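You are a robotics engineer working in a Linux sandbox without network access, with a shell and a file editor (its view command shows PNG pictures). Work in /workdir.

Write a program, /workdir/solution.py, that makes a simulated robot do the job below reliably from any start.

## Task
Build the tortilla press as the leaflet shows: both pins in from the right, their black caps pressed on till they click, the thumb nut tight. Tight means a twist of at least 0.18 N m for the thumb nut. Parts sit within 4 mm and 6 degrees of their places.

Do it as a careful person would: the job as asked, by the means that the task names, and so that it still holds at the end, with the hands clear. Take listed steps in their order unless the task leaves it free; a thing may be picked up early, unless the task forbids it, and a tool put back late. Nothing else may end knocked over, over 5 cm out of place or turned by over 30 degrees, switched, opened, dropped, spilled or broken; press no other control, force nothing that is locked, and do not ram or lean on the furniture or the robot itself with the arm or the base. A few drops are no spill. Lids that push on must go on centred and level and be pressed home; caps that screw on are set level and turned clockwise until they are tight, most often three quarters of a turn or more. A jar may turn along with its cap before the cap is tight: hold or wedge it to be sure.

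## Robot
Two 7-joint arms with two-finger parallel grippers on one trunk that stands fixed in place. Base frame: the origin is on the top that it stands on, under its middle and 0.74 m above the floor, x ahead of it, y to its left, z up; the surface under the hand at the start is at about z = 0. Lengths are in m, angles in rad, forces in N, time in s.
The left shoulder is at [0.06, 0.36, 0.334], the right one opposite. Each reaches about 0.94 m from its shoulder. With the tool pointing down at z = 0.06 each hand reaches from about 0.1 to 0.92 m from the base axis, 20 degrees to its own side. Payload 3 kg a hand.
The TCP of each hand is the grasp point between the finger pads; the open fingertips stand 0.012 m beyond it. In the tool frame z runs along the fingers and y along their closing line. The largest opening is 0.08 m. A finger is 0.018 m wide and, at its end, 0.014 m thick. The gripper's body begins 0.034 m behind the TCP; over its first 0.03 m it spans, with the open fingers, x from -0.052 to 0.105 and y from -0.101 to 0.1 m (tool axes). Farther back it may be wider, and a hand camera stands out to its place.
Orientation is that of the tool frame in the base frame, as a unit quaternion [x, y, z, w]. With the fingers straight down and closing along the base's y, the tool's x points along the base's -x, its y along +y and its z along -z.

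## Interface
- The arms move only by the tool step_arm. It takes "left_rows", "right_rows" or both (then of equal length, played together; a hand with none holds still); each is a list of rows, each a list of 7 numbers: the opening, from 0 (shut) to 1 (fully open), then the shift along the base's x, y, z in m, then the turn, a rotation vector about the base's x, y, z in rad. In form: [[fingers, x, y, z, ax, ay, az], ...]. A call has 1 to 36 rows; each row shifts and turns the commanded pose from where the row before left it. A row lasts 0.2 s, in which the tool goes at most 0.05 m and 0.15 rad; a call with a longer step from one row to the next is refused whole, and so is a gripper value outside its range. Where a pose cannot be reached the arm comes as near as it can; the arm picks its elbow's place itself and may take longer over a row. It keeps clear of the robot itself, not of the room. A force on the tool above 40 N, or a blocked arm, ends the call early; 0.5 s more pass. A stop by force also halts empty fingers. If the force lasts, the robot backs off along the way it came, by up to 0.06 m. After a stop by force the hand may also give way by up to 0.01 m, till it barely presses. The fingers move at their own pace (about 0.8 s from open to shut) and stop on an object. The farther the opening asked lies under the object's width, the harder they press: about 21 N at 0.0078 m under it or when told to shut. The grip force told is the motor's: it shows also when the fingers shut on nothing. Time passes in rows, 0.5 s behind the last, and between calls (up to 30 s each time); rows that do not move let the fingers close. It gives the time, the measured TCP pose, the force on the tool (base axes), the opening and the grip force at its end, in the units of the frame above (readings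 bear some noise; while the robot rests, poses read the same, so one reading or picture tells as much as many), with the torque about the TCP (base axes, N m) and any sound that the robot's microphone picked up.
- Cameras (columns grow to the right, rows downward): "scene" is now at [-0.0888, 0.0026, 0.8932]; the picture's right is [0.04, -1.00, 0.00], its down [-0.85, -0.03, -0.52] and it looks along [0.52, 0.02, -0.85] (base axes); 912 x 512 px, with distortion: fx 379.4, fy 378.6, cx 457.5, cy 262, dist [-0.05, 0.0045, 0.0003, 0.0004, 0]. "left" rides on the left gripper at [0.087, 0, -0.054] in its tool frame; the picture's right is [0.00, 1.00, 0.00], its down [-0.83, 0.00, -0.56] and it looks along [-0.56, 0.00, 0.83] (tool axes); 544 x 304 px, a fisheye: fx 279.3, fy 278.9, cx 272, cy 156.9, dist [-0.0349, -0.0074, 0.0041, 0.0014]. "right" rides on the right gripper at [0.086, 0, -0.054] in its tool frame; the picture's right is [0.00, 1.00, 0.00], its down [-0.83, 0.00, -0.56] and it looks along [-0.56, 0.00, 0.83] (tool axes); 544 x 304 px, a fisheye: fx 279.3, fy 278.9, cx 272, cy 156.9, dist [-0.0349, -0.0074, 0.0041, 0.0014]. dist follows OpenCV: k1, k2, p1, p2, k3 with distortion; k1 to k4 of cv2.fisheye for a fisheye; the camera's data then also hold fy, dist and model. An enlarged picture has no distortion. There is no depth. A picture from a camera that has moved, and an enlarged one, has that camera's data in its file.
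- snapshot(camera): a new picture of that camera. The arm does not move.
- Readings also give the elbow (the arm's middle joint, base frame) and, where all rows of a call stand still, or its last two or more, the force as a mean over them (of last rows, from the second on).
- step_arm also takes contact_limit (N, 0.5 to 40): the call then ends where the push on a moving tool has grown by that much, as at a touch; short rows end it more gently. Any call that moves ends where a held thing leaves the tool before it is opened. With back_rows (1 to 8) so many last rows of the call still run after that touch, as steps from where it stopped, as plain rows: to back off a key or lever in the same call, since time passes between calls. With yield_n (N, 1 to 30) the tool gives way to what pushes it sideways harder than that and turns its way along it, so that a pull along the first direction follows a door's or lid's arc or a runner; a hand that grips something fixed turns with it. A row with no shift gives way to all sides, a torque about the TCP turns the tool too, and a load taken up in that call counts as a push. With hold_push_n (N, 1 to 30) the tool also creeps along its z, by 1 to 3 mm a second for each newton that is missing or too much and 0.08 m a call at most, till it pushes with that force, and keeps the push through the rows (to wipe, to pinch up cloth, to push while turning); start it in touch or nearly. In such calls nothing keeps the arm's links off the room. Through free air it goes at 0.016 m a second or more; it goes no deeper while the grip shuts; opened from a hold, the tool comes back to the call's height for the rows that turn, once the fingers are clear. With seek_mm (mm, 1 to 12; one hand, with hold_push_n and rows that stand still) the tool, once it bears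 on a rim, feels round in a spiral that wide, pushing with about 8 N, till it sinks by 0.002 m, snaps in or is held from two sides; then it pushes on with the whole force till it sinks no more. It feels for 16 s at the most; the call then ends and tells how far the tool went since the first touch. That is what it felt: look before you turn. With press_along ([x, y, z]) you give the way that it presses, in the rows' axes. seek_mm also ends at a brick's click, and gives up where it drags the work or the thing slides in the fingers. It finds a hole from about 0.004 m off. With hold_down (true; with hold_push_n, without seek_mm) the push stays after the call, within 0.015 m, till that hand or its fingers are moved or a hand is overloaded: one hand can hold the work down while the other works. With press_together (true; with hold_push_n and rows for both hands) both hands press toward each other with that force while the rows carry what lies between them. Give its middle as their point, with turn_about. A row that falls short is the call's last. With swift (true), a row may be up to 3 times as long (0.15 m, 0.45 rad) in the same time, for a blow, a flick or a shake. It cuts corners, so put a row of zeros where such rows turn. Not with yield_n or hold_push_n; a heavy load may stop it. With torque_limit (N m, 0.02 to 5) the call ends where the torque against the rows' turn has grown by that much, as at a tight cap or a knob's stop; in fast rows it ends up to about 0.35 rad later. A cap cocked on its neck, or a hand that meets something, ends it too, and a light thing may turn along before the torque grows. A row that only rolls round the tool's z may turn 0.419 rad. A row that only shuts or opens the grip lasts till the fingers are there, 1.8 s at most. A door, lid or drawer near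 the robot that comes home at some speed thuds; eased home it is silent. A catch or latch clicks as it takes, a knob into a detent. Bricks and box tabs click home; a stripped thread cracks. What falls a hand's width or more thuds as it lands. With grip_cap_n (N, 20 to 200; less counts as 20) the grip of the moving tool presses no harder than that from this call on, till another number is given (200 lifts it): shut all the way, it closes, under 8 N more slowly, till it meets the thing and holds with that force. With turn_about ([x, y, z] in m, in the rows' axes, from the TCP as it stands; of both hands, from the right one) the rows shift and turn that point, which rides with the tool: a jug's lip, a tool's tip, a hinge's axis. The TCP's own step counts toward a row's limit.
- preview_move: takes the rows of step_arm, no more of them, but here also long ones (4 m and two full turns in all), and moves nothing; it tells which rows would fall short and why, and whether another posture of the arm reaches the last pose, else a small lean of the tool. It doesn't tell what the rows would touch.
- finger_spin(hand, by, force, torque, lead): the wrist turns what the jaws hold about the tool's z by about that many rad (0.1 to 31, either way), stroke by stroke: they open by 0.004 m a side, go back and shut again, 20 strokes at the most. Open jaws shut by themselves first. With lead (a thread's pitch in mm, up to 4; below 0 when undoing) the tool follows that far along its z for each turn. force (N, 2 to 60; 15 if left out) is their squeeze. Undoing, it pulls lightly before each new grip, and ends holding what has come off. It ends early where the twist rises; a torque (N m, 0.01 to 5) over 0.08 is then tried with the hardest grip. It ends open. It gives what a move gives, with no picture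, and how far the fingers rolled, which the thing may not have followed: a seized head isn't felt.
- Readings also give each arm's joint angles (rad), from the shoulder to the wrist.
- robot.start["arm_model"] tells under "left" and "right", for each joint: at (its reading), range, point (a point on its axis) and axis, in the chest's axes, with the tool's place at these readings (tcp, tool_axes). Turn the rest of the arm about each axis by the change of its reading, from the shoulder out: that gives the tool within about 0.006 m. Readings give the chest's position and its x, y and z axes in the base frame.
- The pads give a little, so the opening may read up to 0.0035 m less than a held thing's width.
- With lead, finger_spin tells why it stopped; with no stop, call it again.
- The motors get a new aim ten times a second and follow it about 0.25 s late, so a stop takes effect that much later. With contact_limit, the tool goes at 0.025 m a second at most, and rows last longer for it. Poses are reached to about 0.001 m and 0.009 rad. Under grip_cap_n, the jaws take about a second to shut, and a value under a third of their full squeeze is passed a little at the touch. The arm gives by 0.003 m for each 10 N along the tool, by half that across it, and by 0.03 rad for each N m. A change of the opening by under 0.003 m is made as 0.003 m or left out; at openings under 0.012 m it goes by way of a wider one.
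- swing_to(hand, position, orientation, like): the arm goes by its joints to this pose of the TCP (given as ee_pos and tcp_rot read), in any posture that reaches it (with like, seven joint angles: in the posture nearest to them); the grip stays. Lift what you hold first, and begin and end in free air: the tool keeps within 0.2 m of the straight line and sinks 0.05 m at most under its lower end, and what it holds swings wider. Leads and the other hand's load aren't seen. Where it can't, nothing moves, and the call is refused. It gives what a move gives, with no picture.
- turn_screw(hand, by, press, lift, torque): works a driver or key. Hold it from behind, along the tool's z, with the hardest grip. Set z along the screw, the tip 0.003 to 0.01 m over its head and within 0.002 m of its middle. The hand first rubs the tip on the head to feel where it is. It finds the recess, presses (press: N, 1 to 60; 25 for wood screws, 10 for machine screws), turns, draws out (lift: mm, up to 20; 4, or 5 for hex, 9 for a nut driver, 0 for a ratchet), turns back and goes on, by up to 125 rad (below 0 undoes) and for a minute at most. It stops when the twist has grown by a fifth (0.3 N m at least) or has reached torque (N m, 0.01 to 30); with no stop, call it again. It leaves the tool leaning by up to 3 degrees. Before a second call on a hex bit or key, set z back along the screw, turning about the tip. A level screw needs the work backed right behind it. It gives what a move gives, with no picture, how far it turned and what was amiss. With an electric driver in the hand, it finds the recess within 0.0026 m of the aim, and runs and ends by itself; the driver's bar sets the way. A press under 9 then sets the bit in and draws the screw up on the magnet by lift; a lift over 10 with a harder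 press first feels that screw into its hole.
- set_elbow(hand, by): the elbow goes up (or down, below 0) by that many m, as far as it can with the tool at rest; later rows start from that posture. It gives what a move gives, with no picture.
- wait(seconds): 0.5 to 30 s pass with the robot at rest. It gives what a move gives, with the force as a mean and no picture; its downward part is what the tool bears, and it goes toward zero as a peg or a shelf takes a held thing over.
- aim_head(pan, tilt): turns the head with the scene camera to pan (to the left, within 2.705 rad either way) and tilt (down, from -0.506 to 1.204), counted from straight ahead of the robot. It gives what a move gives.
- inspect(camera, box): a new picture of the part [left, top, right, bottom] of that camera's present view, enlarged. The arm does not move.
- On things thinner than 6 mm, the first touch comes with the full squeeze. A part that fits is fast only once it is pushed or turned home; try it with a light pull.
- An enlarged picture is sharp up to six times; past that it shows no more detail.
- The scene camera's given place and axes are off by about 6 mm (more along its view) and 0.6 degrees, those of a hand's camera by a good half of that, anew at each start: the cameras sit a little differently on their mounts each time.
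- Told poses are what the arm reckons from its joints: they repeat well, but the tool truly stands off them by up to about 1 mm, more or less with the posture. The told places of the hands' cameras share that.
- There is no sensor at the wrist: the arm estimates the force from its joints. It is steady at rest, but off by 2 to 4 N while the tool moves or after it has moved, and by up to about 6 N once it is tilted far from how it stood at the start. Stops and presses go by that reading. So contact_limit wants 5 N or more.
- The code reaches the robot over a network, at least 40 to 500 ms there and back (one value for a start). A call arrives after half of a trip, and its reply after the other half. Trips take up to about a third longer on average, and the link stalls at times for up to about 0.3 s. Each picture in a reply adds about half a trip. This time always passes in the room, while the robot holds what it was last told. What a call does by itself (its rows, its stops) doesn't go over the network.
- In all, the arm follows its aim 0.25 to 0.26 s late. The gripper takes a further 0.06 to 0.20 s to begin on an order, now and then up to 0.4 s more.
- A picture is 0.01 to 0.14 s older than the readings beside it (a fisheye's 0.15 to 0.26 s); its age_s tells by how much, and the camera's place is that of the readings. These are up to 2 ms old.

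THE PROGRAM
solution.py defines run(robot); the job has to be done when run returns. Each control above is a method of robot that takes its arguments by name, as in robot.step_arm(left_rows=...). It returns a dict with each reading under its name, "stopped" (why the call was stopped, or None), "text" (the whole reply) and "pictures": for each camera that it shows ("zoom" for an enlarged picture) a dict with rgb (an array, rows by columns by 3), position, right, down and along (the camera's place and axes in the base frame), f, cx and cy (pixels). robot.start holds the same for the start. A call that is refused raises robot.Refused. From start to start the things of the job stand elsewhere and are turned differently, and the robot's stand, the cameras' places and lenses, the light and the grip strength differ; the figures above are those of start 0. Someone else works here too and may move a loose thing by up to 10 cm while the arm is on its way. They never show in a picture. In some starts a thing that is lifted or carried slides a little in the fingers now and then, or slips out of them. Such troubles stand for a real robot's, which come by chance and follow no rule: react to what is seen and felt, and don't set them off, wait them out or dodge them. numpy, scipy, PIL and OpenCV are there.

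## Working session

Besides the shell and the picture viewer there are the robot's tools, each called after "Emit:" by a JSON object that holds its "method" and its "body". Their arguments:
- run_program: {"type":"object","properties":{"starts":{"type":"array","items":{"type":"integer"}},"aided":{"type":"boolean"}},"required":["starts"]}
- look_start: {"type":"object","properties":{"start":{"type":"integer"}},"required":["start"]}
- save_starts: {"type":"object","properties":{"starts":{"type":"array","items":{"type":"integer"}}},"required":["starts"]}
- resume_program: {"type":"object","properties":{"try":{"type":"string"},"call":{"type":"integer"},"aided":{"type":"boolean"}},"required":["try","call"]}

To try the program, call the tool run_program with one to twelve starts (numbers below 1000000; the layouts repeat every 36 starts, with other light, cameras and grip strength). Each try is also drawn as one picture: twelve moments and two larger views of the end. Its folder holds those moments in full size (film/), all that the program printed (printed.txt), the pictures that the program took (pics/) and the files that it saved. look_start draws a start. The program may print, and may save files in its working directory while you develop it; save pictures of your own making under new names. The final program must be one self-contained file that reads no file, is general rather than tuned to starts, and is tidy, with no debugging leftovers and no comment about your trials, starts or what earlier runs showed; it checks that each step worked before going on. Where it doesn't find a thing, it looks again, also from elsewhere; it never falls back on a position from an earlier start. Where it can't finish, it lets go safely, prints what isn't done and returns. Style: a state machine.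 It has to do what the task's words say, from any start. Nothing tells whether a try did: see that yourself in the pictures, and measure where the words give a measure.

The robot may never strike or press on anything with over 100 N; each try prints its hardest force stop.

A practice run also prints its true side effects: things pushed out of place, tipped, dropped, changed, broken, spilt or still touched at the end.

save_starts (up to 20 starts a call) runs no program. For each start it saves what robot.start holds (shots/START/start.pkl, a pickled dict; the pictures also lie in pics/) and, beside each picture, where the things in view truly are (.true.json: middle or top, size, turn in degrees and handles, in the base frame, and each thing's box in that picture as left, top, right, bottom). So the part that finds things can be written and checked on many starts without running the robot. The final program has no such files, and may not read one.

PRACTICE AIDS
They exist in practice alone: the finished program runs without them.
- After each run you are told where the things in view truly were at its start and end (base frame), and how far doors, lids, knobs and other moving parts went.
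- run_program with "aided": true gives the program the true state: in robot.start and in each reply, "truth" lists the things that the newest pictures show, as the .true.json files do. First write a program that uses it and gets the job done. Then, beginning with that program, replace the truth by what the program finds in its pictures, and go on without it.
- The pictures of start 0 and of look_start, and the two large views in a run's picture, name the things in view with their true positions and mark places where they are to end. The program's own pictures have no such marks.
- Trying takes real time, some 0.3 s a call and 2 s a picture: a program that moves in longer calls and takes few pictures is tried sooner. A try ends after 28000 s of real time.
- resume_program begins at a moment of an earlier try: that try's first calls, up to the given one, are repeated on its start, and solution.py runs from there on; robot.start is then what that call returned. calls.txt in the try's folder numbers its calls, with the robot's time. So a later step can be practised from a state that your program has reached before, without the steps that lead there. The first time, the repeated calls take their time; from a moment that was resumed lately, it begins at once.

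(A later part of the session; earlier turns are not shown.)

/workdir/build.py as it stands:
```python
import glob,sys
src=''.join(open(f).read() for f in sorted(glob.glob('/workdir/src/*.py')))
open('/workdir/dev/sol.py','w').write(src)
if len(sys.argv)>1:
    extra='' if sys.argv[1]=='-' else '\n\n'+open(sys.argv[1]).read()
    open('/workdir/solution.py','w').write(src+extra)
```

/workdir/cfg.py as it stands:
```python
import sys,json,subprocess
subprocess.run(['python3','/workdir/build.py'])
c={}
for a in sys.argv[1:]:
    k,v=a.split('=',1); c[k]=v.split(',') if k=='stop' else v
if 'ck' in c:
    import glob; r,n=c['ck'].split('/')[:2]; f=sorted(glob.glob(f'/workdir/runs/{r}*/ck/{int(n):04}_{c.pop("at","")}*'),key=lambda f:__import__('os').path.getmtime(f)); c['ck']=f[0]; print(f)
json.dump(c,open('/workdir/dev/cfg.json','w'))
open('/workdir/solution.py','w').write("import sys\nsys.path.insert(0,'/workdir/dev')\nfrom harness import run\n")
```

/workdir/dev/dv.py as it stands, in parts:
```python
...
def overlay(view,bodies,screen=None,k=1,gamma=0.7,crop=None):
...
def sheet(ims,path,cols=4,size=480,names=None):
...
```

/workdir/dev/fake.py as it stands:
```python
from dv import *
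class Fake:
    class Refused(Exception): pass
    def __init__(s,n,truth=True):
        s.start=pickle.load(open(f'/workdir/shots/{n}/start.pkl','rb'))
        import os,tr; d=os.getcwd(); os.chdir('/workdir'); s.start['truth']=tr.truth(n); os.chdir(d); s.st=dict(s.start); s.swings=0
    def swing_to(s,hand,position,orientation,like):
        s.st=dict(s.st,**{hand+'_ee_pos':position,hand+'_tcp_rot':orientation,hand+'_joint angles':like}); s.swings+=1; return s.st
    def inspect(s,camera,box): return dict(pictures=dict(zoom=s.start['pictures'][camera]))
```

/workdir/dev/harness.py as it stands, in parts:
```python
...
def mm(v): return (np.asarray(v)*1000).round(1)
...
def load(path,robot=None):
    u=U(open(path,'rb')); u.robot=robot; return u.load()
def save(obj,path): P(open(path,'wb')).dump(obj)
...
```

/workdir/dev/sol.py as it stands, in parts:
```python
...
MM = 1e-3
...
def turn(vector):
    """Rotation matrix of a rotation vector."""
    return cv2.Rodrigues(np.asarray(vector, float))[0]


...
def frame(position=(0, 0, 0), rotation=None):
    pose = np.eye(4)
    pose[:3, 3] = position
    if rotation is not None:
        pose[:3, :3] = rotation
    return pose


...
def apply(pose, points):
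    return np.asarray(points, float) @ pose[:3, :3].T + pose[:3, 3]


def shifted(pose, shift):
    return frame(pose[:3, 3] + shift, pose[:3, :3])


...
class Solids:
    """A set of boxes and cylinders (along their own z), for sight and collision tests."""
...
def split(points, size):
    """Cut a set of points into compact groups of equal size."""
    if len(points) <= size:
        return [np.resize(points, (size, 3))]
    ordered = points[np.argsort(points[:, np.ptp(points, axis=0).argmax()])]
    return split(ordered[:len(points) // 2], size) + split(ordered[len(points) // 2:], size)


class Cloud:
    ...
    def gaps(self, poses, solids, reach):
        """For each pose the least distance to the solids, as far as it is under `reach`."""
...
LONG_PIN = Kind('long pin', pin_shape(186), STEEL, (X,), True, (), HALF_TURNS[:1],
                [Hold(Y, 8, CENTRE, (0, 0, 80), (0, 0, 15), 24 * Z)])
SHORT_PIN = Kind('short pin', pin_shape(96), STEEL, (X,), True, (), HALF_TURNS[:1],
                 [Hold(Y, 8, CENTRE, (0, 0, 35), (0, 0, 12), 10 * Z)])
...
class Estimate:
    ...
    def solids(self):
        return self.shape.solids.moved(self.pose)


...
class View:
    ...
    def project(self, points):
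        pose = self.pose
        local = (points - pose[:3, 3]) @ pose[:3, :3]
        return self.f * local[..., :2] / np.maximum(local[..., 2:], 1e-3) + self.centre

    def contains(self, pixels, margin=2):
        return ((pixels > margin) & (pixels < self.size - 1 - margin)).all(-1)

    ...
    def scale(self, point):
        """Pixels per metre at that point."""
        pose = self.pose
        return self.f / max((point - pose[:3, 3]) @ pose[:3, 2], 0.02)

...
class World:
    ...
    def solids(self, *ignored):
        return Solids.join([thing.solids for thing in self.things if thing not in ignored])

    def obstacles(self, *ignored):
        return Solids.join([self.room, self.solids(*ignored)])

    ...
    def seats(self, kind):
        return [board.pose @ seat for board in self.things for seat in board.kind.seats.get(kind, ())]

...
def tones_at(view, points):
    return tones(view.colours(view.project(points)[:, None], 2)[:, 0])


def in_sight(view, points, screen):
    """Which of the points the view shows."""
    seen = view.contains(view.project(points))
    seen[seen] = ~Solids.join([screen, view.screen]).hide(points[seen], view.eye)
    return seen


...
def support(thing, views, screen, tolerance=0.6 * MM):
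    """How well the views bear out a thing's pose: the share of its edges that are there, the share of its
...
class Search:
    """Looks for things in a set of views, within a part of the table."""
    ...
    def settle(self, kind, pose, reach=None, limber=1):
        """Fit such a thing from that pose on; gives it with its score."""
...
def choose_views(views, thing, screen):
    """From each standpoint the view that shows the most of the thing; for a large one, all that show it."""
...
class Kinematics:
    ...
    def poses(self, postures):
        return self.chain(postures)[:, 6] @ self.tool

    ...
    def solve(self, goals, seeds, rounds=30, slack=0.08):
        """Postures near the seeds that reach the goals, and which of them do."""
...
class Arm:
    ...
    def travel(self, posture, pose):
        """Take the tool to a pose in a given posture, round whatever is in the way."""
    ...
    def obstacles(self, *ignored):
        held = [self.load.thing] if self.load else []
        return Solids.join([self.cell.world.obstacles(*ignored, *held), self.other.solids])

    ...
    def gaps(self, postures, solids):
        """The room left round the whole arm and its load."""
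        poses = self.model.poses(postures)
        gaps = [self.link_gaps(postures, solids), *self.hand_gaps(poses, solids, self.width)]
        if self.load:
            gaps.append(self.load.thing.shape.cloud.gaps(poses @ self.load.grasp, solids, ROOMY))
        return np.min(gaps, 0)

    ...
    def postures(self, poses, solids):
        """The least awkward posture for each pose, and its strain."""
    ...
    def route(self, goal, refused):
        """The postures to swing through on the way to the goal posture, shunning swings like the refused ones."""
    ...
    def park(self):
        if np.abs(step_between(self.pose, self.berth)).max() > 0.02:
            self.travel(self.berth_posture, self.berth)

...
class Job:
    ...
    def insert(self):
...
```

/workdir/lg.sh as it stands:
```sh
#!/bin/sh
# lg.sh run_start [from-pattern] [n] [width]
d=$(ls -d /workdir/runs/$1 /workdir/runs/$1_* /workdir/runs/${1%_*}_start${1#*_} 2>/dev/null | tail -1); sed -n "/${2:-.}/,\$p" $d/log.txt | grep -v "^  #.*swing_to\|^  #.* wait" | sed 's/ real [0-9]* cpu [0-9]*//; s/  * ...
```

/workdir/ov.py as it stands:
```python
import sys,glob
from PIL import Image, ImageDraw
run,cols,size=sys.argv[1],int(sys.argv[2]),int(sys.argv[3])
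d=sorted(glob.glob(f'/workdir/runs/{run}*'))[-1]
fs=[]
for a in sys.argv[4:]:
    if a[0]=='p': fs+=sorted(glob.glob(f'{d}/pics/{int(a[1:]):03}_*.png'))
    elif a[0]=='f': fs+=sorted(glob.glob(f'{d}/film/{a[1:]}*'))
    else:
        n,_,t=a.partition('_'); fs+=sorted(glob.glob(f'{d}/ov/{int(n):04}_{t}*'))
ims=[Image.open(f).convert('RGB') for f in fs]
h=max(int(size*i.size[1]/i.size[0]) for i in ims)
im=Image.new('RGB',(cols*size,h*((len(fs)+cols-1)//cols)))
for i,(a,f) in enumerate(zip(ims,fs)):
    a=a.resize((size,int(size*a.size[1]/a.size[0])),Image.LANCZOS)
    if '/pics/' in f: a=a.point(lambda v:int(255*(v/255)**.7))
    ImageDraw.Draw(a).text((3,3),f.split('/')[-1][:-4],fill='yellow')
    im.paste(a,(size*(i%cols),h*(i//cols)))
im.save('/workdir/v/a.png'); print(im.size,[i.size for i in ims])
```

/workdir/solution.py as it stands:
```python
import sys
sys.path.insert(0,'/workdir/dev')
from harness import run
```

```bash
cd /workdir && ./lg.sh 029_14 "== #11[0-9] choose .left short" 60 | tail -42; sed -i 's#d=sorted(glob.glob(f./workdir/runs/{run}\*.))\[-1\]#d=sorted(glob.glob("/workdir/runs/"+(run.replace("_","_start") if "_" in run else run+"*")))[-1]#' ov.py; python3 ov.py 029_4 3 426 103_see 107_load 108_load
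```

```text
== #117 choose [left short post]
 plan short post [536.6 -347.5 38. ] 0s right 0.5 g 0.0 (0, 1, 0, 0) pick 0.2/0 place 0.2/0 
 plan short post [490.4 -81.7 12.5] 3s None
== #117 approach [left short post]
 #118 t193 r 1r [0. 0. 0.] -> [419.7 -360. 419.6] F[-0.6 -0.4 0.6] w42.2 
 resight short post True 0.84 d [-0.3 -0.1 0. ] [0. 0. -0.] at [536.3 -347.6 38. ] [0. -0. 1.]
 #122 t200 r 5r [-0.3 -0.1 -30. ] -> [535.9 -347.6 71.6] F[-0.3 -1.1 0.3] w42.2 
 resight short post True 0.81 d [0. -0.1 -0. ] [0. -0. 0.1] at [536.3 -347.7 38. ] [0. -0. 1.]
== #123 grasp [left short post]
 #124 t203 r 4r [0. -0.1 -30. ] {'contact_limit': 8} -> [536.5 -347.5 41.8] F[-0.6 0. -0.4] w42.2 
 #125 t204 r 1r [0. 0. 0.] -> [536.5 -347.5 41.8] F[-0.6 0. -0.4] w25.7 G27 
 #126 t206 r 5r [0. 0. 44.] -> [536. -347.9 85.5] F[0.3 -2.2 -0.4] w25.7 G27 
== #126 carry [left short post]
 load True 0.91 d [-0.2 -0.3 -0.2] [-0. -0. 0.1]
== #129 line_up [left short post]
 load True 0.90 d [-0.1 -0. -0.2] [-0. 0.1 0.1]
 register 0.89 41/45 290/322 d [-0.1 -0.1 -0.3] [-0. -0. 0.] at [479.9 24. -0.1] head [0. -0.2 -0. ]
 #132 t216 r 6r [-0.2 -0.1 -40.5] -> [581.8 91.8 71.1] F[-1.1 -0.4 0. ] w25.7 G27 
 load True 0.86 d [0. -0. 0.] [0. 0.1 0.1]
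 register 0.89 23/26 259/290 d [0.4 -0.3 0.5] [0. -0. 0.] at [480.3 23.8 0.4] head [0.5 -0.4 0.4]
 #135 t219 r 5r [0.4 -0.2 0.6] -> [581.4 91.7 71.7] F[-0.7 -0.1 -0.2] w25.7 G27 
== #135 insert [left short post]
 #136 t221 r 7r [0. 0. -22.3] {'contact_limit': 8} -> [582.2 92. 49.8] F[-0.3 -0.8 1.4] w25.7 G27 
 #137 t222 r 1r [0. 0. 0.] -> [582.2 92. 49.6] F[0.1 -0.7 0.5] w41.8 
 #138 t225 r 7r [0. -0.2 60. ] -> [582. 91. 109.6] F[0.4 -1. 0.2] w41.8 
== #138 verify [left short post]
 register 0.89 14/15 288/320 d [-0. 0.3 -0.5] [-0. 0. -0.] at [480.2 24.1 -0.1] head [0.4 -0.1 0.2]
 confirm left short post 0.92 0.92/0.61/0.7 0.00/0.00/0.0 off [-0. 0.1 -0. ] [0.5 0. 0.1]
== #140 choose [right short post]
 plan short post [490.4 -81.7 12.5] 4s None
PRINT Trouble: no way to take the right short post
== #140 recover [right short post]
== #140 search [right short post]
 find 2s short post 0.72 [491 -82 15] 
== #149 choose [right short post]
 plan short post [491.4 -82.2 15.2] 1s None
PRINT Trouble: no way to take the right short post
== #149 end
(1278, 426) [(544, 544), (544, 544), (544, 544)]
```

View /workdir/v/a.png

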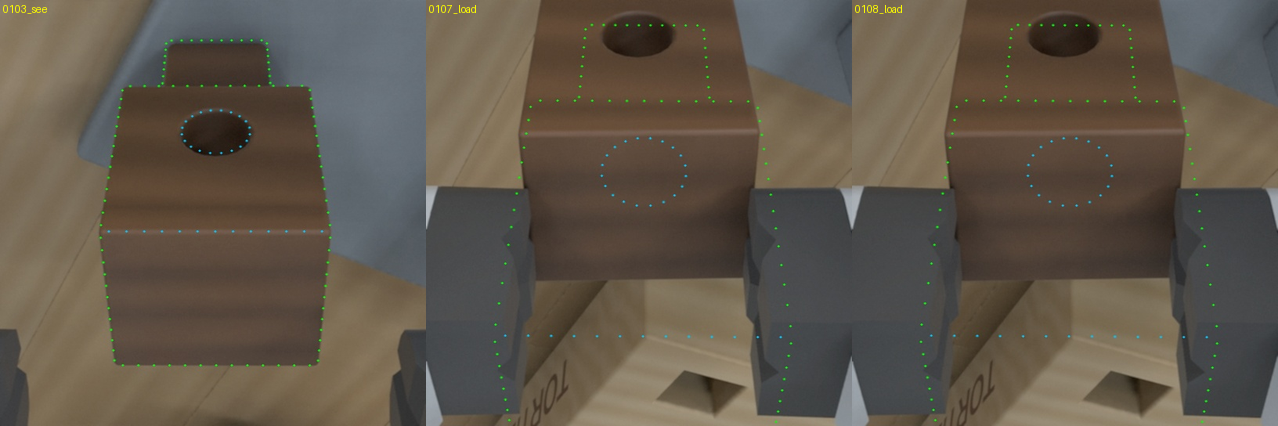

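```bash
cd /workdir && ./lg.sh 029_14 "== #[0-9]* choose .left short" 18 ; cat dev/t18.py; python3 ov.py 029_14 3 426 149_find0 149_find1 149_find2
```

```text
== #98 choose [left short post]
 plan short post [536.6 -347.5 38. ] 2s right 0.3 g 0.0 (0, 1, 0, 0) pick 0.2/0 place 0.1/0 
 plan short post [455.5 -106.7 38. ] 1s right 0.1 g 0.0 (0, 1, 0, 0) pick 0.0/0 place 0.1/0 
== #98 approach [left short post]
 #99 t158 r 1r [0. 0. 0.] -> [381.9 0.3 160.8] F[-1.3 -1.5 0.3] w41.8 
 resight short post True 0.91 d [0.6 0.4 -0. ] [0. -0. -0.3] at [456.1 -106.2 37.9] [-0. -0. 1.]
 #104 t165 r 6r [0.6 0.4 -30. ] -> [456.4 -106.6 71.5] F[-0.1 -0.6 -0.2] w41.8 
 resight short post True 0.92 d [-0. -0.1 -0. ] [0. -0. 0.] at [456. -106.3 37.9] [-0. -0. 1.]
== #105 grasp [left short post]
 #106 t168 r 5r [-0.1 0. -30. ] {'contact_limit': 8} -> [456.1 -106.4 41. ] F[-0.7 -0.5 0. ] w41.8 
 #107 t170 r 1r [0. 0. 0.] -> [456.1 -106.4 41. ] F[-0.6 -0.5 0.2] w25.7 G27 
 #108 t172 r 5r [0. 0. 44.] -> [455.8 -105.9 85.4] F[-0.9 -1.1 -0.2] w0.0 G21 STOP
  5 (right hand): the held thing left the tool; the commanded pose is now the measured one
PRINT Trouble: the right hand fell short:  5 (right hand): the held thing left the tool; the commanded pose is now the measured one
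== #108 recover [left short post]
== #108 search [left short post]
 find 2s short post 0.59 [490 -82 13] 
== #117 choose [left short post]
"""t18.py checkpoint x y : why can't the thing near x,y (mm) be planned?"""
import sys; sys.path.insert(0,'/workdir/dev')
from harness import *
job,name=load(sys.argv[1]); cell=job.cell; w=job.world
p=np.array([float(sys.argv[2]),float(sys.argv[3])])*MM
thing=min([t for t in w.things if t.kind.holds],key=lambda t:np.linalg.norm(t.position[:2]-p))
print(thing.kind.name,mm(thing.position),thing.pose[:3,2].round(2),thing.pose[2,:3].round(2),thing.score)
for t in w.things:
    if np.linalg.norm(t.position-thing.position)<0.15: print('  ',t.kind.name,mm(t.position))
grasps=grasps_for(thing)
start=Access(cell,thing,origin_of(w,thing),grasps); end=Access(cell,thing,job.goal(),grasps,getattr(job,'beside',None))
for n,a in(('start',start),('end',end)):
    print(n,'leans',np.isfinite(a.leans.min(1)).sum(),'hopes',np.isfinite(a.hopes.min(1)).sum(),'of',len(grasps))
    for arm in cell.arms:
        ok=[i for i in np.argsort(a.hopes.min(1))[:40] if np.isfinite(a.hopes[i].min())]
        f=[a.fitting(arm,i) for i in ok]
        print('  ',arm.name,'fitting',sum(len(x[0])>0 for x in f),'reaching',sum(bool(len(x[0]) and a.reaching(arm,*x)) for x in f),'of',len(ok))
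t=time.time(); p=plan_move(cell,thing,job.goal(),getattr(job,'beside',None)); print(time.time()-t,p and (p.cost,p.arm.name,p.grasp.family,mm(p.site.pose[:3,3])))
(1278, 426) [(544, 544), (544, 544), (912, 514)]
```

View /workdir/v/a.png

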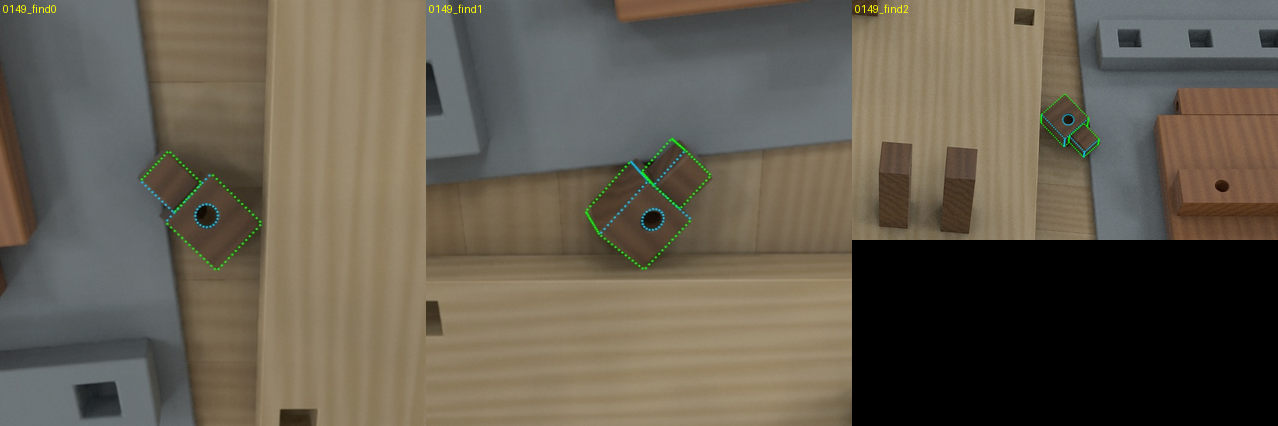

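```bash
cd /workdir && grep -h "   load" runs/029*/log.txt | awk '{print $3}' | sort | head -8 | tr '\n' ' '; python3 - <<'EOF'
import glob,re
for f in sorted(glob.glob('/workdir/runs/029*/log.txt')):
    st=''
    for l in open(f):
        if l.startswith('=='): st=l.split('real')[0]
        m=re.match(r'   load (\w+) ([\d.]+) d \[(.*?)\] \[(.*?)\]',l)
        if m and (max(abs(float(v)) for v in m[3].split())>1 or max(abs(float(v)) for v in m[4].split())>1.5 or float(m[2])<.65): print(f[-20:-8],st,l.strip())
EOF
./lg.sh 029_7 "choose .right dowel" 40
```

```text
0.63 0.64 0.67 0.68 0.69 0.69 0.70 0.70 /029_start13 == #132 line_up [right short post]  load True 0.64 d [-0.   0.  -0.1] [ 0.2 -0.   0.1]
s/029_start8 == #150 carry [right short post]  load True 0.63 d [-0.2 -0.4 -0.3] [-0.1  0.5 -0.2]
s/029_start8 == #300 carry [cap of the long pin]  load True 0.90 d [ 0.2 -0.7 -1.1] [-0.1  1.  -0.4]
== #268 choose [right dowel]
 plan dowel [200.1 277.5 18. ] 14s left 5.8 g 1.2 (0, 1, 60, 0) pick 3.2/60 place 1.4/60 
== #268 approach [right dowel]
 #269 t489 l 1r [0. 0. 0.] -> [485.3 62.3 152.3] F[1. 1.4 -1.1] w26.2 
 resight dowel True 0.76 d [0.9 -0.1 0. ] [0. -0. 0.] at [201. 277.5 18. ] [-0. -0. 1.]
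 #274 t498 l 5r [-17.4 -18.5 -15. ] -> [224.2 300.9 49.7] F[3.5 2.1 1.3] w26.2 
 resight dowel True 0.78 d [-0.1 0. 0. ] [0. -0. 0.] at [200.9 277.5 18. ] [-0. -0. 1.]
== #275 grasp [right dowel]
 #276 t500 l 4r [-18.3 -18.4 -15. ] {'contact_limit': 8} -> [211.2 288.2 39.7] F[5.7 2.9 2.1] w26.2 
 left hand out of reach, approached as far as the arm can: row 1 (row 1: the arm would meet the robot's body; short by 0.009 m and 0.0 rad)
 #277 t501 l 1r [0. 0. 0.] -> [211.2 288.2 39.8] F[5.2 2.4 2.6] w0.0 G22 
PRINT Trouble: the fingers did not get hold of the right dowel
== #277 recover [right dowel]
 #278 t504 l 6r [35.7 36.9 30. ] -> [246.8 324.6 69.4] F[2.6 2.1 0.6] w0.0 G21 
PRINT Trouble: the left hand fell short: None
== #278 recover [right dowel]
== #278 search [right dowel]
 find 2s dowel 0.65 [187 270 5] 
== #289 choose [right dowel]
 plan dowel [186.7 269.9 5. ] 2s None
PRINT Trouble: no way to take the right dowel
== #289 end
```

```bash
cd /workdir && ./lg.sh 029_0 "choose .cap of" 22; echo ...; ./lg.sh 029_0 "choose .left dowel" 30 | cut -c1-200; tail -22 runs/029_start0/log.txt | cut -c1-120 | head -8; echo; ./lg.sh 029_8 "choose .right dowel" 30; ./lg.sh 029_13 "choose .long pin" 8
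```

```text
== #238 choose [cap of the long pin]
 plan cap [683.3 -251.5 15. ] 12s right 4.8 g 0.7 (0, 1, 0, 0) pick 0.3/0 place 0.4/0 [480. -35. 61.]
 plan cap [714.9 -197.6 9. ] 12s right 5.0 g 1.2 (0, 1, 20, 0) pick 0.5/20 place 0.3/20 [480. -35. 61.]
== #238 approach [cap of the long pin]
 #241 t437 r 1r [0. 0. 0.] -> [420. -360.3 419.7] F[-0.3 -0.6 -0.9] w33.8 
 resight cap False 0.90 d [0. 0. 0.] [0. 0. 0.] at [683.3 -251.5 15. ] [0. -0. 1.]
PRINT Trouble: the cap of the long pin is not where it was
== #244 recover [cap of the long pin]
== #244 search [cap of the long pin]
 find 1s MISSING ['cap']
 find 1s cap 0.85 [677 -152 16] 
== #262 choose [cap of the long pin]
 plan cap [714.9 -197.6 9. ] 10s right 5.0 g 1.2 (0, 1, 20, 0) pick 0.5/20 place 0.3/20 [480. -35. 61.]
 plan cap [676.9 -152. 15.9] 14s right 4.8 g 0.7 (0, 1, 0, 0) pick 0.2/1 place 0.4/0 [480. -35. 61.]
== #262 approach [cap of the long pin]
 #263 t492 r 1r [0. 0. 0.] -> [420. -360.6 420.3] F[-1.2 -2.1 -1. ] w33.8 
 resight cap True 0.91 d [0.4 -0.3 -0.8] [0.6 0.5 -0. ] at [677.3 -152.3 15.1] [-0. 0. 1.]
 #267 t499 r 6r [1. -1. -30.8] -> [677.1 -152.1 51.3] F[-0.4 -1.5 0.4] w33.8 
 resight cap True 0.87 d [-1.4 0.6 1.9] [0.2 0.9 -0. ] at [675.9 -151.8 17. ] [0.02 -0. 1. ]
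== #268 grasp [cap of the long pin]
 #269 t502 r 5r [-0.8 0.5 1.9] -> [676.2 -152.3 53.3] F[-0.6 -2. -1.4] w33.8 
 #270 t504 r 4r [-0.5 0. -30. ] {'contact_limit': 8} -> [676.2 -151.9 23.6] F[0. -1.7 -1.2] w33.8 
...
== #318 choose [left dowel]
 plan dowel [355.8 252.4 5. ] 13s left 6.6 g 0.5 (0, 1, 270, 0) pick 1.9/0 place 0.2/0 [500. -200. 10.8]
 plan dowel [356. 360.3 5. ] 14s left 5.3 g 1.1 (0, 1, 80, 0) pick 2.2/10 place 2.0/80 
== #318 approach [left dowel]
 #321 t600 l 1r [0. 0. 0.] -> [630.5 136.3 87.1] F[-0.6 -1.7 -2. ] w26.0 
 resight dowel True 0.95 d [0.5 -1.3 0. ] [-0. -0. 0.1] at [356.5 359. 5. ] [-1. 0.09 -0. ]
 #325 t609 l 6r [5.7 -1.8 -29.5] -> [336.9 360.9 43.7] F[0.3 -0.7 0.3] w26.0 
 resight dowel True 0.95 d [-0. 0.1 -0. ] [-0. -0. 0.] at [356.5 359.1 5. ] [-1. 0.09 -0. ]
== #326 grasp [left dowel]
 #327 t612 l 5r [5.2 -0.4 -29.6] {'contact_limit': 8} -> [342. 361. 14.7] F[-0.7 -0.8 0. ] w26.0 
 #328 t613 l 1r [0. 0. 0.] -> [342. 361. 14.7] F[-0.8 -0.7 0. ] w8.8 G21 
 #329 t615 l 5r [0. 0. 44.] -> [342.4 359.8 57.9] F[-0.3 -1.1 -1.4] w8.8 G21 
== #329 carry [left dowel]
 load True 0.91 d [-0.2 -0.1 -0.3] [-0. 0.2 -0.5]
PRINT Trouble: swing_to was refused: it found no way there; nothing moved
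== #339 recover [left dowel]
== #339 carry [left dowel]
 load True 0.91 d [-0. -0. -0.] [-0. 0. -0.]
PRINT Trouble: swing_to was refused: it found no way there; nothing moved
== #349 end
  #333 swing_to REFUSED it found no way there; nothing moved
  #334 swing_to REFUSED it found no way there; nothing moved
  #335 swing_to REFUSED it found no way there; nothing moved
  #336 swing_to REFUSED it found no way there; nothing moved
  #337 swing_to REFUSED it found no way there; nothing moved
  #338 swing_to REFUSED it found no way there; nothing moved
  #339 swing_to REFUSED it found no way there; nothing moved
PRINT Trouble: swing_to was refused: it found no way there; nothing moved

== #349 choose [right dowel]
PRINT Trouble: no way to take the right dowel
== #349 recover [right dowel]
== #349 search [right dowel]
 find 2s dowel 0.59 [468 -54 69] 
== #360 choose [right dowel]
 plan dowel [468.2 -54.2 69. ] 5s right 1.9 g 0.7 (0, 1, 10, 0) pick 0.6/14 place 0.6/10 
== #360 approach [right dowel]
 #361 t640 r 1r [0. 0. 0.] -> [420.3 -359.8 419.6] F[-0.1 3.4 -3.2] w26.2 
 resight dowel False 0.59 d [0. 0. 0.] [0. 0. 0.] at [468.2 -54.2 69. ] [0.02 0.08 1. ]
PRINT Trouble: the right dowel is not where it was
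== #364 recover [right dowel]
== #364 search [right dowel]
 find 1s dowel 0.57 [501 -56 36] 
== #373 choose [right dowel]
 plan dowel [501. -56.4 36. ] 2s None
PRINT Trouble: no way to take the right dowel
== #373 end
== #167 choose [long pin]
 plan long pin [242.2 -51.2 16.7] 3s None
PRINT Trouble: no way to take the long pin
== #167 recover [long pin]
== #167 search [long pin]
 find 0s long pin 0.57 [242 -91 17] 
== #177 choose [long pin]
 plan long pin [242.1 -90.6 17.2] 2s None
```

```bash
cd /workdir && for s in 13 8 0 4 7 14; do echo "-- $s"; sed -n '1,/choose/p' runs/029_start$s/log.txt | grep "find\|PRINT\|choose" | sed 's/  */ /g; s/\[ /[/g' | cut -c1-640; done
```

```text
-- 13
 find 2s leaflet 0.81 [301 25 0] 
 find 40s pin board 0.90 [485 275 0] | post board 0.74 [484 -230 0] 
 find 150s long pin 0.93 [242 -51 17] | tall post 1.06 [564 -200 68] | tall post 1.04 [565 -140 67] | plate 0.86 [419 -193 17] | lever 0.86 [494 281 17] | block 0.92 [432 278 13] | red grip 0.88 [431 182 22] | thumb nut 0.93 [391 451 6] | short post 0.86 [455 -346 38] | short post 0.90 [613 -252 38] | cap 0.84 [622 -178 16] | cap 0.82 [648 -381 9] | dowel 0.87 [360 294 25] | dowel 0.85 [299 306 5] | short pin 0.66 [560 251 25] 
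== #51 choose [left tall post] real 278 cpu 79
-- 8
 find 2s leaflet 0.85 [289 18 0] 
 find 32s pin board 0.89 [490 284 0] | post board 0.77 [490 -227 0] 
 find 159s short pin 0.71 [565 256 23] | tall post 1.08 [571 -196 68] | tall post 1.06 [571 -136 68] | plate 0.80 [388 -317 17] | lever 0.88 [500 290 17] | block 0.94 [435 254 13] | red grip 0.88 [408 153 22] | thumb nut 0.93 [275 442 6] | short post 0.86 [484 -140 39] | cap 0.87 [610 -304 15] | cap 0.88 [675 -195 9] | dowel 0.89 [398 269 25] | long pin 0.67 [620 289 22] | short post 0.63 [732 -366 11] MISSING ['dowel']
 find 2s MISSING ['dowel']
 find 2s MISSING ['dowel']
 find 3s MISSING ['dowel']
 find 3s MISSING ['dowel']
 find 6s MISSING ['dowel']
 find 4s MISSING ['dowel']
== #69 choose [left tall post] real 341 cpu 103
-- 0
 find 1s leaflet 0.82 [356 -9 0] 
 find 34s pin board 0.90 [539 284 0] | post board 0.83 [539 -227 0] 
 find 143s long pin 0.73 [670 288 22] | short pin 0.71 [615 256 23] | tall post 1.10 [620 -196 67] | tall post 1.08 [619 -136 68] | plate 0.84 [497 -277 16] | lever 0.85 [550 290 17] | block 0.92 [474 205 13] | red grip 0.87 [246 264 16] | thumb nut 0.93 [380 411 12] | short post 0.84 [771 -339 13] | short post 0.82 [672 -37 13] | cap 0.90 [683 -252 16] | cap 0.77 [715 -198 11] | dowel 0.79 [356 252 5] | dowel 0.78 [356 360 5] 
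== #51 choose [left tall post] real 246 cpu 71
-- 4
 find 2s leaflet 0.87 [303 23 0] 
 find 12s pin board 0.89 [489 284 0] | post board 0.76 [495 -251 0] 
 find 163s short pin 0.69 [564 256 22] | tall post 1.06 [577 -222 67] | tall post 1.05 [578 -162 67] | plate 0.80 [423 -341 16] | lever 0.87 [499 290 17] | block 0.89 [428 197 13] | red grip 0.89 [439 279 21] | thumb nut 0.92 [368 432 10] | short post 0.84 [648 -151 39] | short post 0.83 [631 -293 39] | cap 0.89 [651 -337 16] | cap 0.87 [650 -212 15] | dowel 0.89 [338 280 24] | dowel 0.77 [327 222 25] | long pin 0.67 [619 289 23] 
== #51 choose [left tall post] real 242 cpu 77
-- 7
 find 3s leaflet 0.89 [302 33 0] 
 find 24s pin board 0.90 [490 285 0] | post board 0.77 [489 -225 0] 
 find 171s short pin 0.69 [565 257 23] | tall post 1.08 [561 -128 68] | tall post 1.08 [566 -188 68] | plate 0.83 [358 -289 17] | lever 0.86 [500 290 17] | block 0.94 [437 290 13] | red grip 0.89 [342 317 22] | thumb nut 0.94 [276 377 6] | short post 0.89 [626 -160 39] | short post 0.84 [616 -291 38] | cap 0.85 [646 -216 15] | cap 0.85 [613 -366 9] | dowel 0.88 [442 183 25] | long pin 0.66 [621 289 22] | dowel 0.62 [200 278 19] 
== #51 choose [left tall post] real 275 cpu 82
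-- 14
 find 1s leaflet 0.84 [300 14 0] 
 find 41s pin board 0.89 [489 284 0] | post board 0.79 [502 -231 0] 
 find 139s short pin 0.71 [564 257 23] | tall post 1.08 [579 -193 68] | tall post 1.07 [573 -133 67] | plate 0.88 [441 -237 16] | lever 0.86 [500 290 17] | block 0.94 [435 255 13] | red grip 0.85 [230 301 15] | thumb nut 0.92 [371 405 12] | short post 0.85 [537 -347 38] | short post 0.84 [456 -107 39] | cap 0.83 [660 -216 15] | cap 0.90 [611 -349 16] | dowel 0.87 [414 174 24] | dowel 0.81 [332 192 25] | long pin 0.67 [620 289 22] 
== #51 choose [left tall post] real 262 cpu 76
```

```bash
cd /workdir && cat dev/dv.py | head -50; ls runs/029_start8/fits runs/029_start8/ov | head -50 | tr '\n' ' '; cat dev/t12.py; cat dev/data.py
```

```text
import sys; sys.path.insert(0,'/workdir/dev'); sys.path.insert(0,'/workdir')
from sol import *
import pickle, time, glob
from PIL import Image, ImageDraw
np.set_printoptions(precision=3,suppress=True,linewidth=160)
def overlay(view,bodies,screen=None,k=1,gamma=0.7,crop=None):
    im=(255*(view.rgb/255.)**gamma).astype(np.uint8)
    im=cv2.resize(im,None,fx=k,fy=k,interpolation=cv2.INTER_CUBIC)
    for b in bodies:
        t=trace(view,b,Solids.join([screen or Solids()]+[o.solids for o in bodies if o is not b]))
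        if not len(t.points): continue
        for p,o in zip(view.project(apply(b.pose,t.points)),t.outer):
            cv2.circle(im,tuple(int(v) for v in np.round(((p+.5)*k-.5)*16)),14,(0,255,0) if o else (0,200,255),-1,cv2.LINE_AA,4)
    return im
def sheet(ims,path,cols=4,size=480,names=None):
    h=max(int(size*i.shape[0]/i.shape[1]) for i in ims)
    out=Image.new('RGB',(cols*size,h*((len(ims)+cols-1)//cols)))
    for i,a in enumerate(ims):
        a=Image.fromarray(a).resize((size,int(size*a.shape[0]/a.shape[1])),Image.LANCZOS)
        ImageDraw.Draw(a).text((3,3),str(names[i] if names else i),fill='yellow')
        out.paste(a,(size*(i%cols),h*(i//cols)))
    out.save(path)
runs/029_start8/fits: 0013_find.pkl 0051_find.pkl 0054_find.pkl 0057_find.pkl 0060_find.pkl 0063_find.pkl 0066_find.pkl 0069_find.pkl 0075_see.pkl 0077_see.pkl 0081_load.pkl 0085_load.pkl 0086_reg.pkl 0088_load.pkl 0089_reg.pkl 0095_conf.pkl 0095_reg.pkl 0099_see.pkl 0101_see.pkl 0105_load.pkl 0108_load.pkl 0109_reg.pkl 0111_load.pkl 0112_reg.pkl 0118_conf.pkl 0118_reg.pkl 0123_see.pkl 0125_see.pkl 0129_load.pkl 0132_load.pkl 0133_reg.pkl 0135_load.pkl 0136_reg.pkl 0141_conf.pkl 0141_reg.pkl 0145_see.pkl 0147_see.pkl 0151_load.pkl 0154_load.pkl 0162_see.pkl 0164_see.pkl 0169_load.pkl 0172_load.pkl 0173_reg.pkl 0175_load.pkl 0176_reg.pkl 0181_conf.pkl 0181_reg.pkl 0185_see.pkl from data import *
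for s in map(int,sys.argv[1:]):
    t0=time.time(); cell,V,T,m=boards(s); w=cell.world; t1=time.time()
    m+=Search(w,[v for v in V if v.cam=='scene'],(0.15,-0.15),(0.45,0.15)).find([LEAFLET]); t2=time.time()
    S=Search(w,V,*TABLE)
    m+=S.find(PARTS)
    print('t %.0f %.0f %.0f'%(t1-t0,t2-t1,time.time()-t2),'missing',[k.name for k in m],[(show(t),round(float(t.score),2)) for t in w.all(LEAFLET)])
    for l in report(w,T): print('    ',l)
    save_world(w,f'/workdir/dev/worlds/{s}.pkl')
from dv import *
import os
def load(run):
    D=pickle.load(open(f'/workdir/runs/{run}/log.pkl','rb'))
    for l in D['log']: l['pic']['rgb']=cv2.imdecode(l['pic']['rgb'],1)
    return D
def bright(im,g=0.7): return (255*(im/255.)**g).astype(np.uint8)
RUNS={0:'009',3:'009',12:'009',**{s:'010' for s in(1,6,9,18,21,24,26,27,30)}}
from fake import Fake
def views(s):
    """cell, {cam: [views]} of a survey run"""
    D=load(f'{RUNS[s]}_start{s}'); f=Fake(s,False); f.start=D['start']; cell=Cell(f); V=[]; st={}
    cams=dict(scene=cell.head,left=cell.left.camera,right=cell.right.camera)
    for l in D['log']:
        cell.readings=l['st']; key=(l['cam'],l['name'][-1] if l['cam']!='scene' else '')
        stance=st.setdefault(key,Estimate(None,None,0.5*MM,0.03*DEG) if l['cam']!='scene' else Estimate(None,None,1e-6,1e-6))
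        v=View(l['pic'],cams[l['cam']],np.eye(4) if l['cam']=='scene' else getattr(cell,l['cam']).pose,stance); robot=Solids.join([a.solids for a in cell.arms])
        v.screen=robot.pick(robot.distances(v.eye[None])[:,0]>12*MM); v.name=l['name']; v.cam=l['cam']; V.append(v)
    return cell,V,D['start']['truth']
def at(x,y,z,yaw=0): return frame(np.array([x,y,z])*MM,turn(Z*yaw*DEG))
def show(e): return (e.position*1000).round(2),(turn_vector(e.pose[:3,:3])/DEG).round(2)
def calibrated(s):
    from meas import base
    cell,V,T=views(s); bx=530 if s in(0,18) else 480
    d=dict(L=125,W=85,xs=102.3,ys=68,ws=17,xt=-98,yt=23.5,wt=17)
    b=Estimate(at(bx,24,0),base(d),(3*MM,3*MM,0.3*MM),(0.03*DEG,0.03*DEG,1*DEG))
    vs=[v for v in V if 'base' in v.name]+[v for v in V if v.cam=='scene'][4:8:3]
    mounts=[cell.left.camera.mount,cell.right.camera.mount,cell.head.mount]
    fit([Match(v,b) for v in vs],mounts,Solids(),np.array([20,14,10,7,5,3])*MM)
    stances=list({id(v.stance):v.stance for v in vs if v.cam!='scene'}.values())
    fit([Match(v,b) for v in vs],[b]+mounts+stances,Solids(),np.array([3,2,1.5,1,.7])*MM)
    b=Thing(BASE,b.pose); b.fitted=True; cell.world.things.append(b)
    P=apply(b.pose,np.array([[x,y,32] for x in range(-80,81,20) for y in range(-60,61,20)])*MM)
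    for cam in(cell.head,cell.left.camera,cell.right.camera):
        cam.white[:]=np.median(np.concatenate([tones_at(v,P[m]) for v in vs if v.cam==cam.name for m in [in_sight(v,P+Z*MM,Solids())] if m.any()]),0)
    return cell,V,T,b
def ortho(v,T,xs,ys,z,px=0.5):
    a=np.arange(xs[1],xs[0],-px); b=np.arange(ys[1],ys[0],-px); P=np.stack([*np.meshgrid(a,b,indexing='ij'),np.full((len(a),len(b)),z)],-1)
    im=bright(cv2.remap(v.rgb,v.project(apply(T,P*MM)).astype('f'),None,cv2.INTER_CUBIC))
    for k in range(-600,601,20):
        if xs[0]<k<xs[1]: i=int(round((xs[1]-k)/px)); im[i,::5]=(255,255,0); cv2.putText(im,str(k),(2,i),0,.35,(0,0,255))
        if ys[0]<k<ys[1]: i=int(round((ys[1]-k)/px)); im[::5,i]=(255,255,0); cv2.putText(im,str(k),(i,10),0,.35,(0,0,255))
    return im
def best(V,P,cam=None,n=1):
    c=[v for v in V if (cam is None or v.cam==cam) and 'leaf' not in v.name and v.contains(v.project(P),20).all()]
    return sorted(c,key=lambda v:unit(P.mean(0)-v.eye)[2])[:n]
def true_of(th,T):
    """nearest truth entry and the offset of the box centre in mm"""
    c=apply(th.pose,(th.kind.corners.min(0)+th.kind.corners.max(0))/2)
    L=[t for t in T if t['name'].endswith(th.kind.name)]
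    if not L: return None,None
    t=min(L,key=lambda t:np.linalg.norm(c-t['centre'])); return t,(c-t['centre'])*1000
def report(w,T,quiet=True):
    out=[]
    for th in w.things:
        t,d=true_of(th,T); tilt=np.degrees(np.arccos(np.clip(th.pose[2,2],-1,1)))
        if t is None: bad=th.score<0.6
        else:
            dt=abs(tilt-t['tilt']); dt=min(dt,abs(180-tilt-t['tilt'])) if th.kind in(DOWEL,GRIP,NUT,BLOCK) else dt
            bad=np.linalg.norm(d)>3 or dt>6 or th.score<0.62
        if th.kind is BASE: continue
        if bad or not quiet: out.append(f"{th.kind.name} {th.score:.2f} at {(th.position*1000).round()} d={None if d is None else d.round(1)} tilt {tilt:.0f}/{t and t['tilt']}")
    return out
def surveyed(s,st='02'):
    cell,V,T=views(s); w=cell.world
    V=[v for v in V if 'leaf' not in v.name and (v.cam=='scene' or v.name[-1] in st)]
    vs=[v for v in V if v.cam=='scene']; b=sight_base(vs,(0.3,-0.2),(0.7,0.2)); seen=[(b,vs[0])]
    for v in V:
        if 'base' in v.name: seen.append((sight_base([v],b.position[:2]-0.04,b.position[:2]+0.04),v))
    print(s,[o and round(float(o.score),2) for o,v in seen],end=' ')
    b=Thing(BASE,BASE.resting(Z,b.position*(1,1,0),np.arctan2(*b.pose[1::-1,0]))); b.fitted=True
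    calibrate(vs+[v for o,v in seen[1:] if o],[b],[2,2,1.5,1],[(v,o.pose) for o,v in seen if o])
    take_white(V,b); w.things.append(b)
    return cell,V,T,b
PARTS=[LONG_PIN,SHORT_PIN,TALL_POST,TALL_POST,PLATE,LEVER,BLOCK,GRIP,NUT,SHORT_POST,SHORT_POST,CAP,CAP,DOWEL,DOWEL]
def boards(s,st='02'):
    cell,V,T,b=surveyed(s,st); w=cell.world
    m=Search(w,V,*TABLE).find([PIN_BOARD,POST_BOARD])
    calibrate(V,w.things,[3,2,1.5,1])
    return cell,V,T,m

import io
KINDS={k.name:k for k in globals().values() if isinstance(k,Kind)}
def save_world(w,path): pickle.dump([(t.kind.name,t.pose) for t in w.things],open(path,'wb'))
def load_world(path):
    w=World(); w.room=ENVELOPE; w.things=[Thing(KINDS[n],p) for n,p in pickle.load(open(path,'rb'))]; return w
```

```bash
cd /workdir && cat tr.py; cat > dev/at.py <<'EOF'
"""at.py run_start pkl x y z [half mm]: crops of all views round a point, with the world's overlay"""
import sys; sys.path.insert(0,'/workdir/dev')
from harness import *
from dv import sheet
import glob
run=sys.argv[1].replace('_','_start'); f=sorted(glob.glob(f'/workdir/runs/{run}/fits/{int(sys.argv[2]):04}_find.pkl'))[0]
w,views,low,high,kinds,n=load(f); p=np.array(sys.argv[3:6],float)*MM; half=float(sys.argv[6])*MM if len(sys.argv)>6 else 0.05
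ims=[];names=[]
for i,v in enumerate(views):
    px=v.project(p[None])[0]
    if not v.contains(px,5): continue
    im=overlay(v,[t for t in w.things if np.linalg.norm(t.position-p)<t.kind.radius+half],Solids()); r=int(half*v.scale(p))
    im=np.pad(im,((r,r),(r,r),(0,0))); x,y=px.astype(int); ims.append(im[y:y+2*r,x:x+2*r]); names.append(f'{i} {v.scale(p)/1000:.1f}px/mm seen {in_sight(v,p[None],w.solids(*[t for t in w.things if t.kind.holds]))[0]}')
sheet(ims[:10],'/workdir/v/a.png',min(5,len(ims)),256 if len(ims)>4 else 1280//max(len(ims),3),names); print(len(ims))
EOF
python3 dev/at.py 029_8 69 264 271 18 60
```

```text
import json,glob,collections
def truth(s):
    out=[]
    for c in ('scene','left','right'):
        for t in json.load(open(f'shots/{s}/pics/000_{c}.true.json'))['things']:
            if not any(o['name']==t['name'] and o['centre']==t['centre'] for o in out): out.append(t)
    return out
if __name__=='__main__':
    D=collections.defaultdict(list)
    for s in range(36):
        for t in truth(s): D[t['name']].append((s,t))
    for n,l in D.items():
        print(n,len(l),set(tuple(t['size']) for s,t in l), set(k for s,t in l for k in t))
    for n in ('press base','press plate','press lever','long pin','short pin'):
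        print(n)
        print('; '.join(f"{s}:{t['centre']} {t['yaw']:.0f} {t['tilt']}" for s,t in D[n]))
5
```

View /workdir/v/a.png

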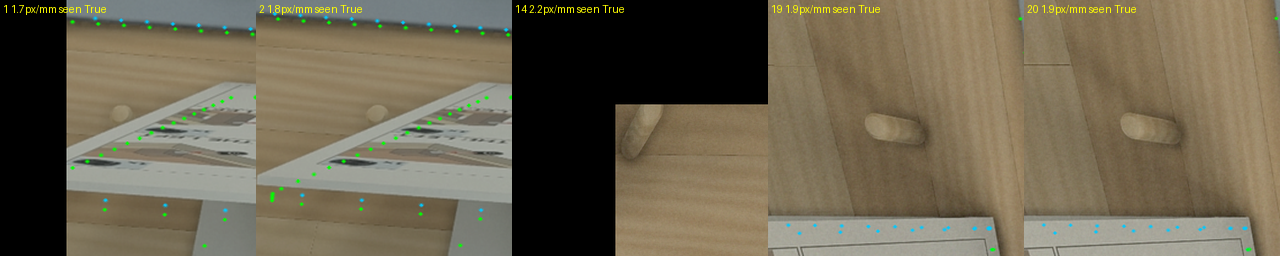

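```bash
cd /workdir && ls runs/029_start13/fits | grep find; python3 dev/at.py 029_13 177 242 -71 17 120; cp v/a.png v/b.png; cat > dev/t20.py <<'EOF'
import sys; sys.path.insert(0,'/workdir/dev')
from harness import *
from dv import sheet
w,views,low,high,kinds,n=load('/workdir/runs/029_start13/fits/0051_find.pkl')
print(kinds[0].name,len(views))
w.things=w.things[:n+2]
S=Search(w,views); ims=[];names=[]
for kind in (LONG_PIN,SHORT_PIN):
    t=S.settle(kind,w.seats(kind)[0],2*MM); print(kind.name,t.score,mm(t.position))
    for v in choose_views(views,t,w.solids()):
        print('   ',views.index(v),np.round(support(t,[v],w.solids(),MM),2), np.median(tones_at(v,apply(t.pose,t.shape.core))-v.white,0))
        if kind is LONG_PIN: ims.append(overlay(v,[t],w.solids())); names.append(views.index(v))
sheet(ims[:3],'/workdir/v/a.png',3,426,names)
EOF
python3 dev/t20.py; python3 -c "
from PIL import Image
a,b=Image.open('/workdir/v/a.png'),Image.open('/workdir/v/b.png'); c=Image.new('RGB',(1280,a.size[1]+b.size[1])); c.paste(a,(0,0)); c.paste(b,(0,a.size[1])); c.save('/workdir/v/a.png')"
```

```text
0013_find.pkl
0051_find.pkl
0177_find.pkl
0187_find.pkl
3
pin board 35
long pin 0.6608093151336922 [614.8 285.8  22.1]
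    5 [0.51 0.82 1.  ] [-0.17  0.29  0.03]
    7 [0.47 0.8  0.28] [-0.18  0.3  -0.09]
    8 [0.53 0.79 1.  ] [-0.17  0.29  0.05]
    11 [0.55 0.91 0.28] [-0.18  0.3  -0.16]
    12 [0.52 0.86 0.25] [-0.23  0.33 -0.24]
    17 [0.46 0.92 0.62] [-0.16  0.27 -0.07]
    18 [0.56 0.73 0.62] [-0.16  0.27  0.08]
    22 [0.47 0.9  0.68] [-0.16  0.27 -0.01]
    23 [0.52 0.79 1.  ] [-0.16  0.27  0.09]
short pin 0.6578525118695255 [560.5 250.8  23.3]
    8 [0.6  0.84 1.  ] [-0.17  0.29  0.02]
    17 [0.45 0.93 1.  ] [-0.16  0.27 -0.04]
    21 [0.47 0.94 1.  ] [-0.16  0.27 -0.07]
```

View /workdir/v/a.png

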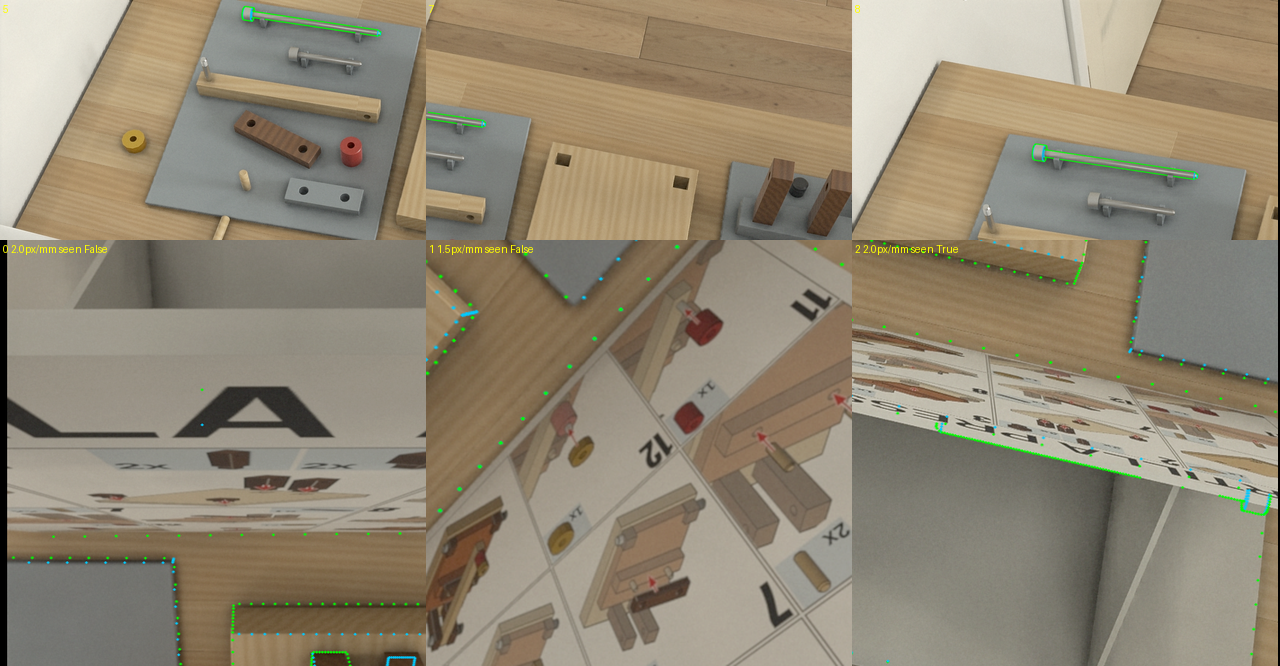

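```bash
cd /workdir && cat > exp/p1.py <<'EOF'
import re
arm=job.cell.left; m=arm.model; cell=job.cell
log('q',arm.posture,'low',m.low,'high',m.high)
def swing(q):
    try: arm.swing(q,m.poses(q)[0]); return True
    except Refusal as e: return False
q0=arm.posture; p0=arm.pose
place=job.plan.place; log('goal',place.loaded,mm(m.poses(place.loaded)[0][:3,3]))
for st in arm.route(place.loaded,[]): log('stop',st,mm(m.poses(st)[0][:3,3]))
up=m.solve(shifted(p0,Z*0.1),q0)[0][0]
log('SW up',up,swing(up))
log('SW goal',swing(place.loaded))
try: arm.travel(place.loaded,m.poses(place.loaded)[0]); log('SW travel ok')
except Trouble as e: log('SW travel',e)
arm.load=None; arm.opening=0.026
cell.world.things=[t for t in cell.world.things if t is not job.part]
arm.park()
rng=np.random.default_rng(1)
data=[]
for i in range(14):
    for tries in range(50):
        az=rng.uniform(-50,20)*DEG; way=np.array([np.cos(az),np.sin(az),0])
        R=turn(Z*rng.uniform(0,6.28))@turn(Y*(np.pi-rng.uniform(0,75)*DEG))@turn(Z*rng.choice([0,np.pi]))
        p=frame(np.array([0.06,0.36,0.2])+way*0.32,R)
        q,c=arm.postures(p[None],arm.obstacles())
        if np.isfinite(c[0]) and arm.gaps(q,arm.obstacles())[0]>0.02: break
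    try: arm.travel(q[0],p)
    except Trouble as e: log('skip',e); continue
    for z in (0,-0.16):
      for da in (0,0.5,-0.5):
        w=turn(Z*da)@way
        rows=[[0.3,0,0,z,0,0,0],[0.3,*(-w*0.3),0,0,0]]
        r=robot.robot.preview_move(left_rows=[[float(v) for v in x] for x in rows]); data.append((arm.posture,arm.pose,np.array(rows),r['text']))
pickle.dump((m,data),open('probe.pkl','wb'))
EOF
python3 cfg.py ck=029_start0/329 at=carry exp=/workdir/exp/p1.py
```

```text
['/workdir/runs/029_start0/ck/0329_carry.pkl']
```

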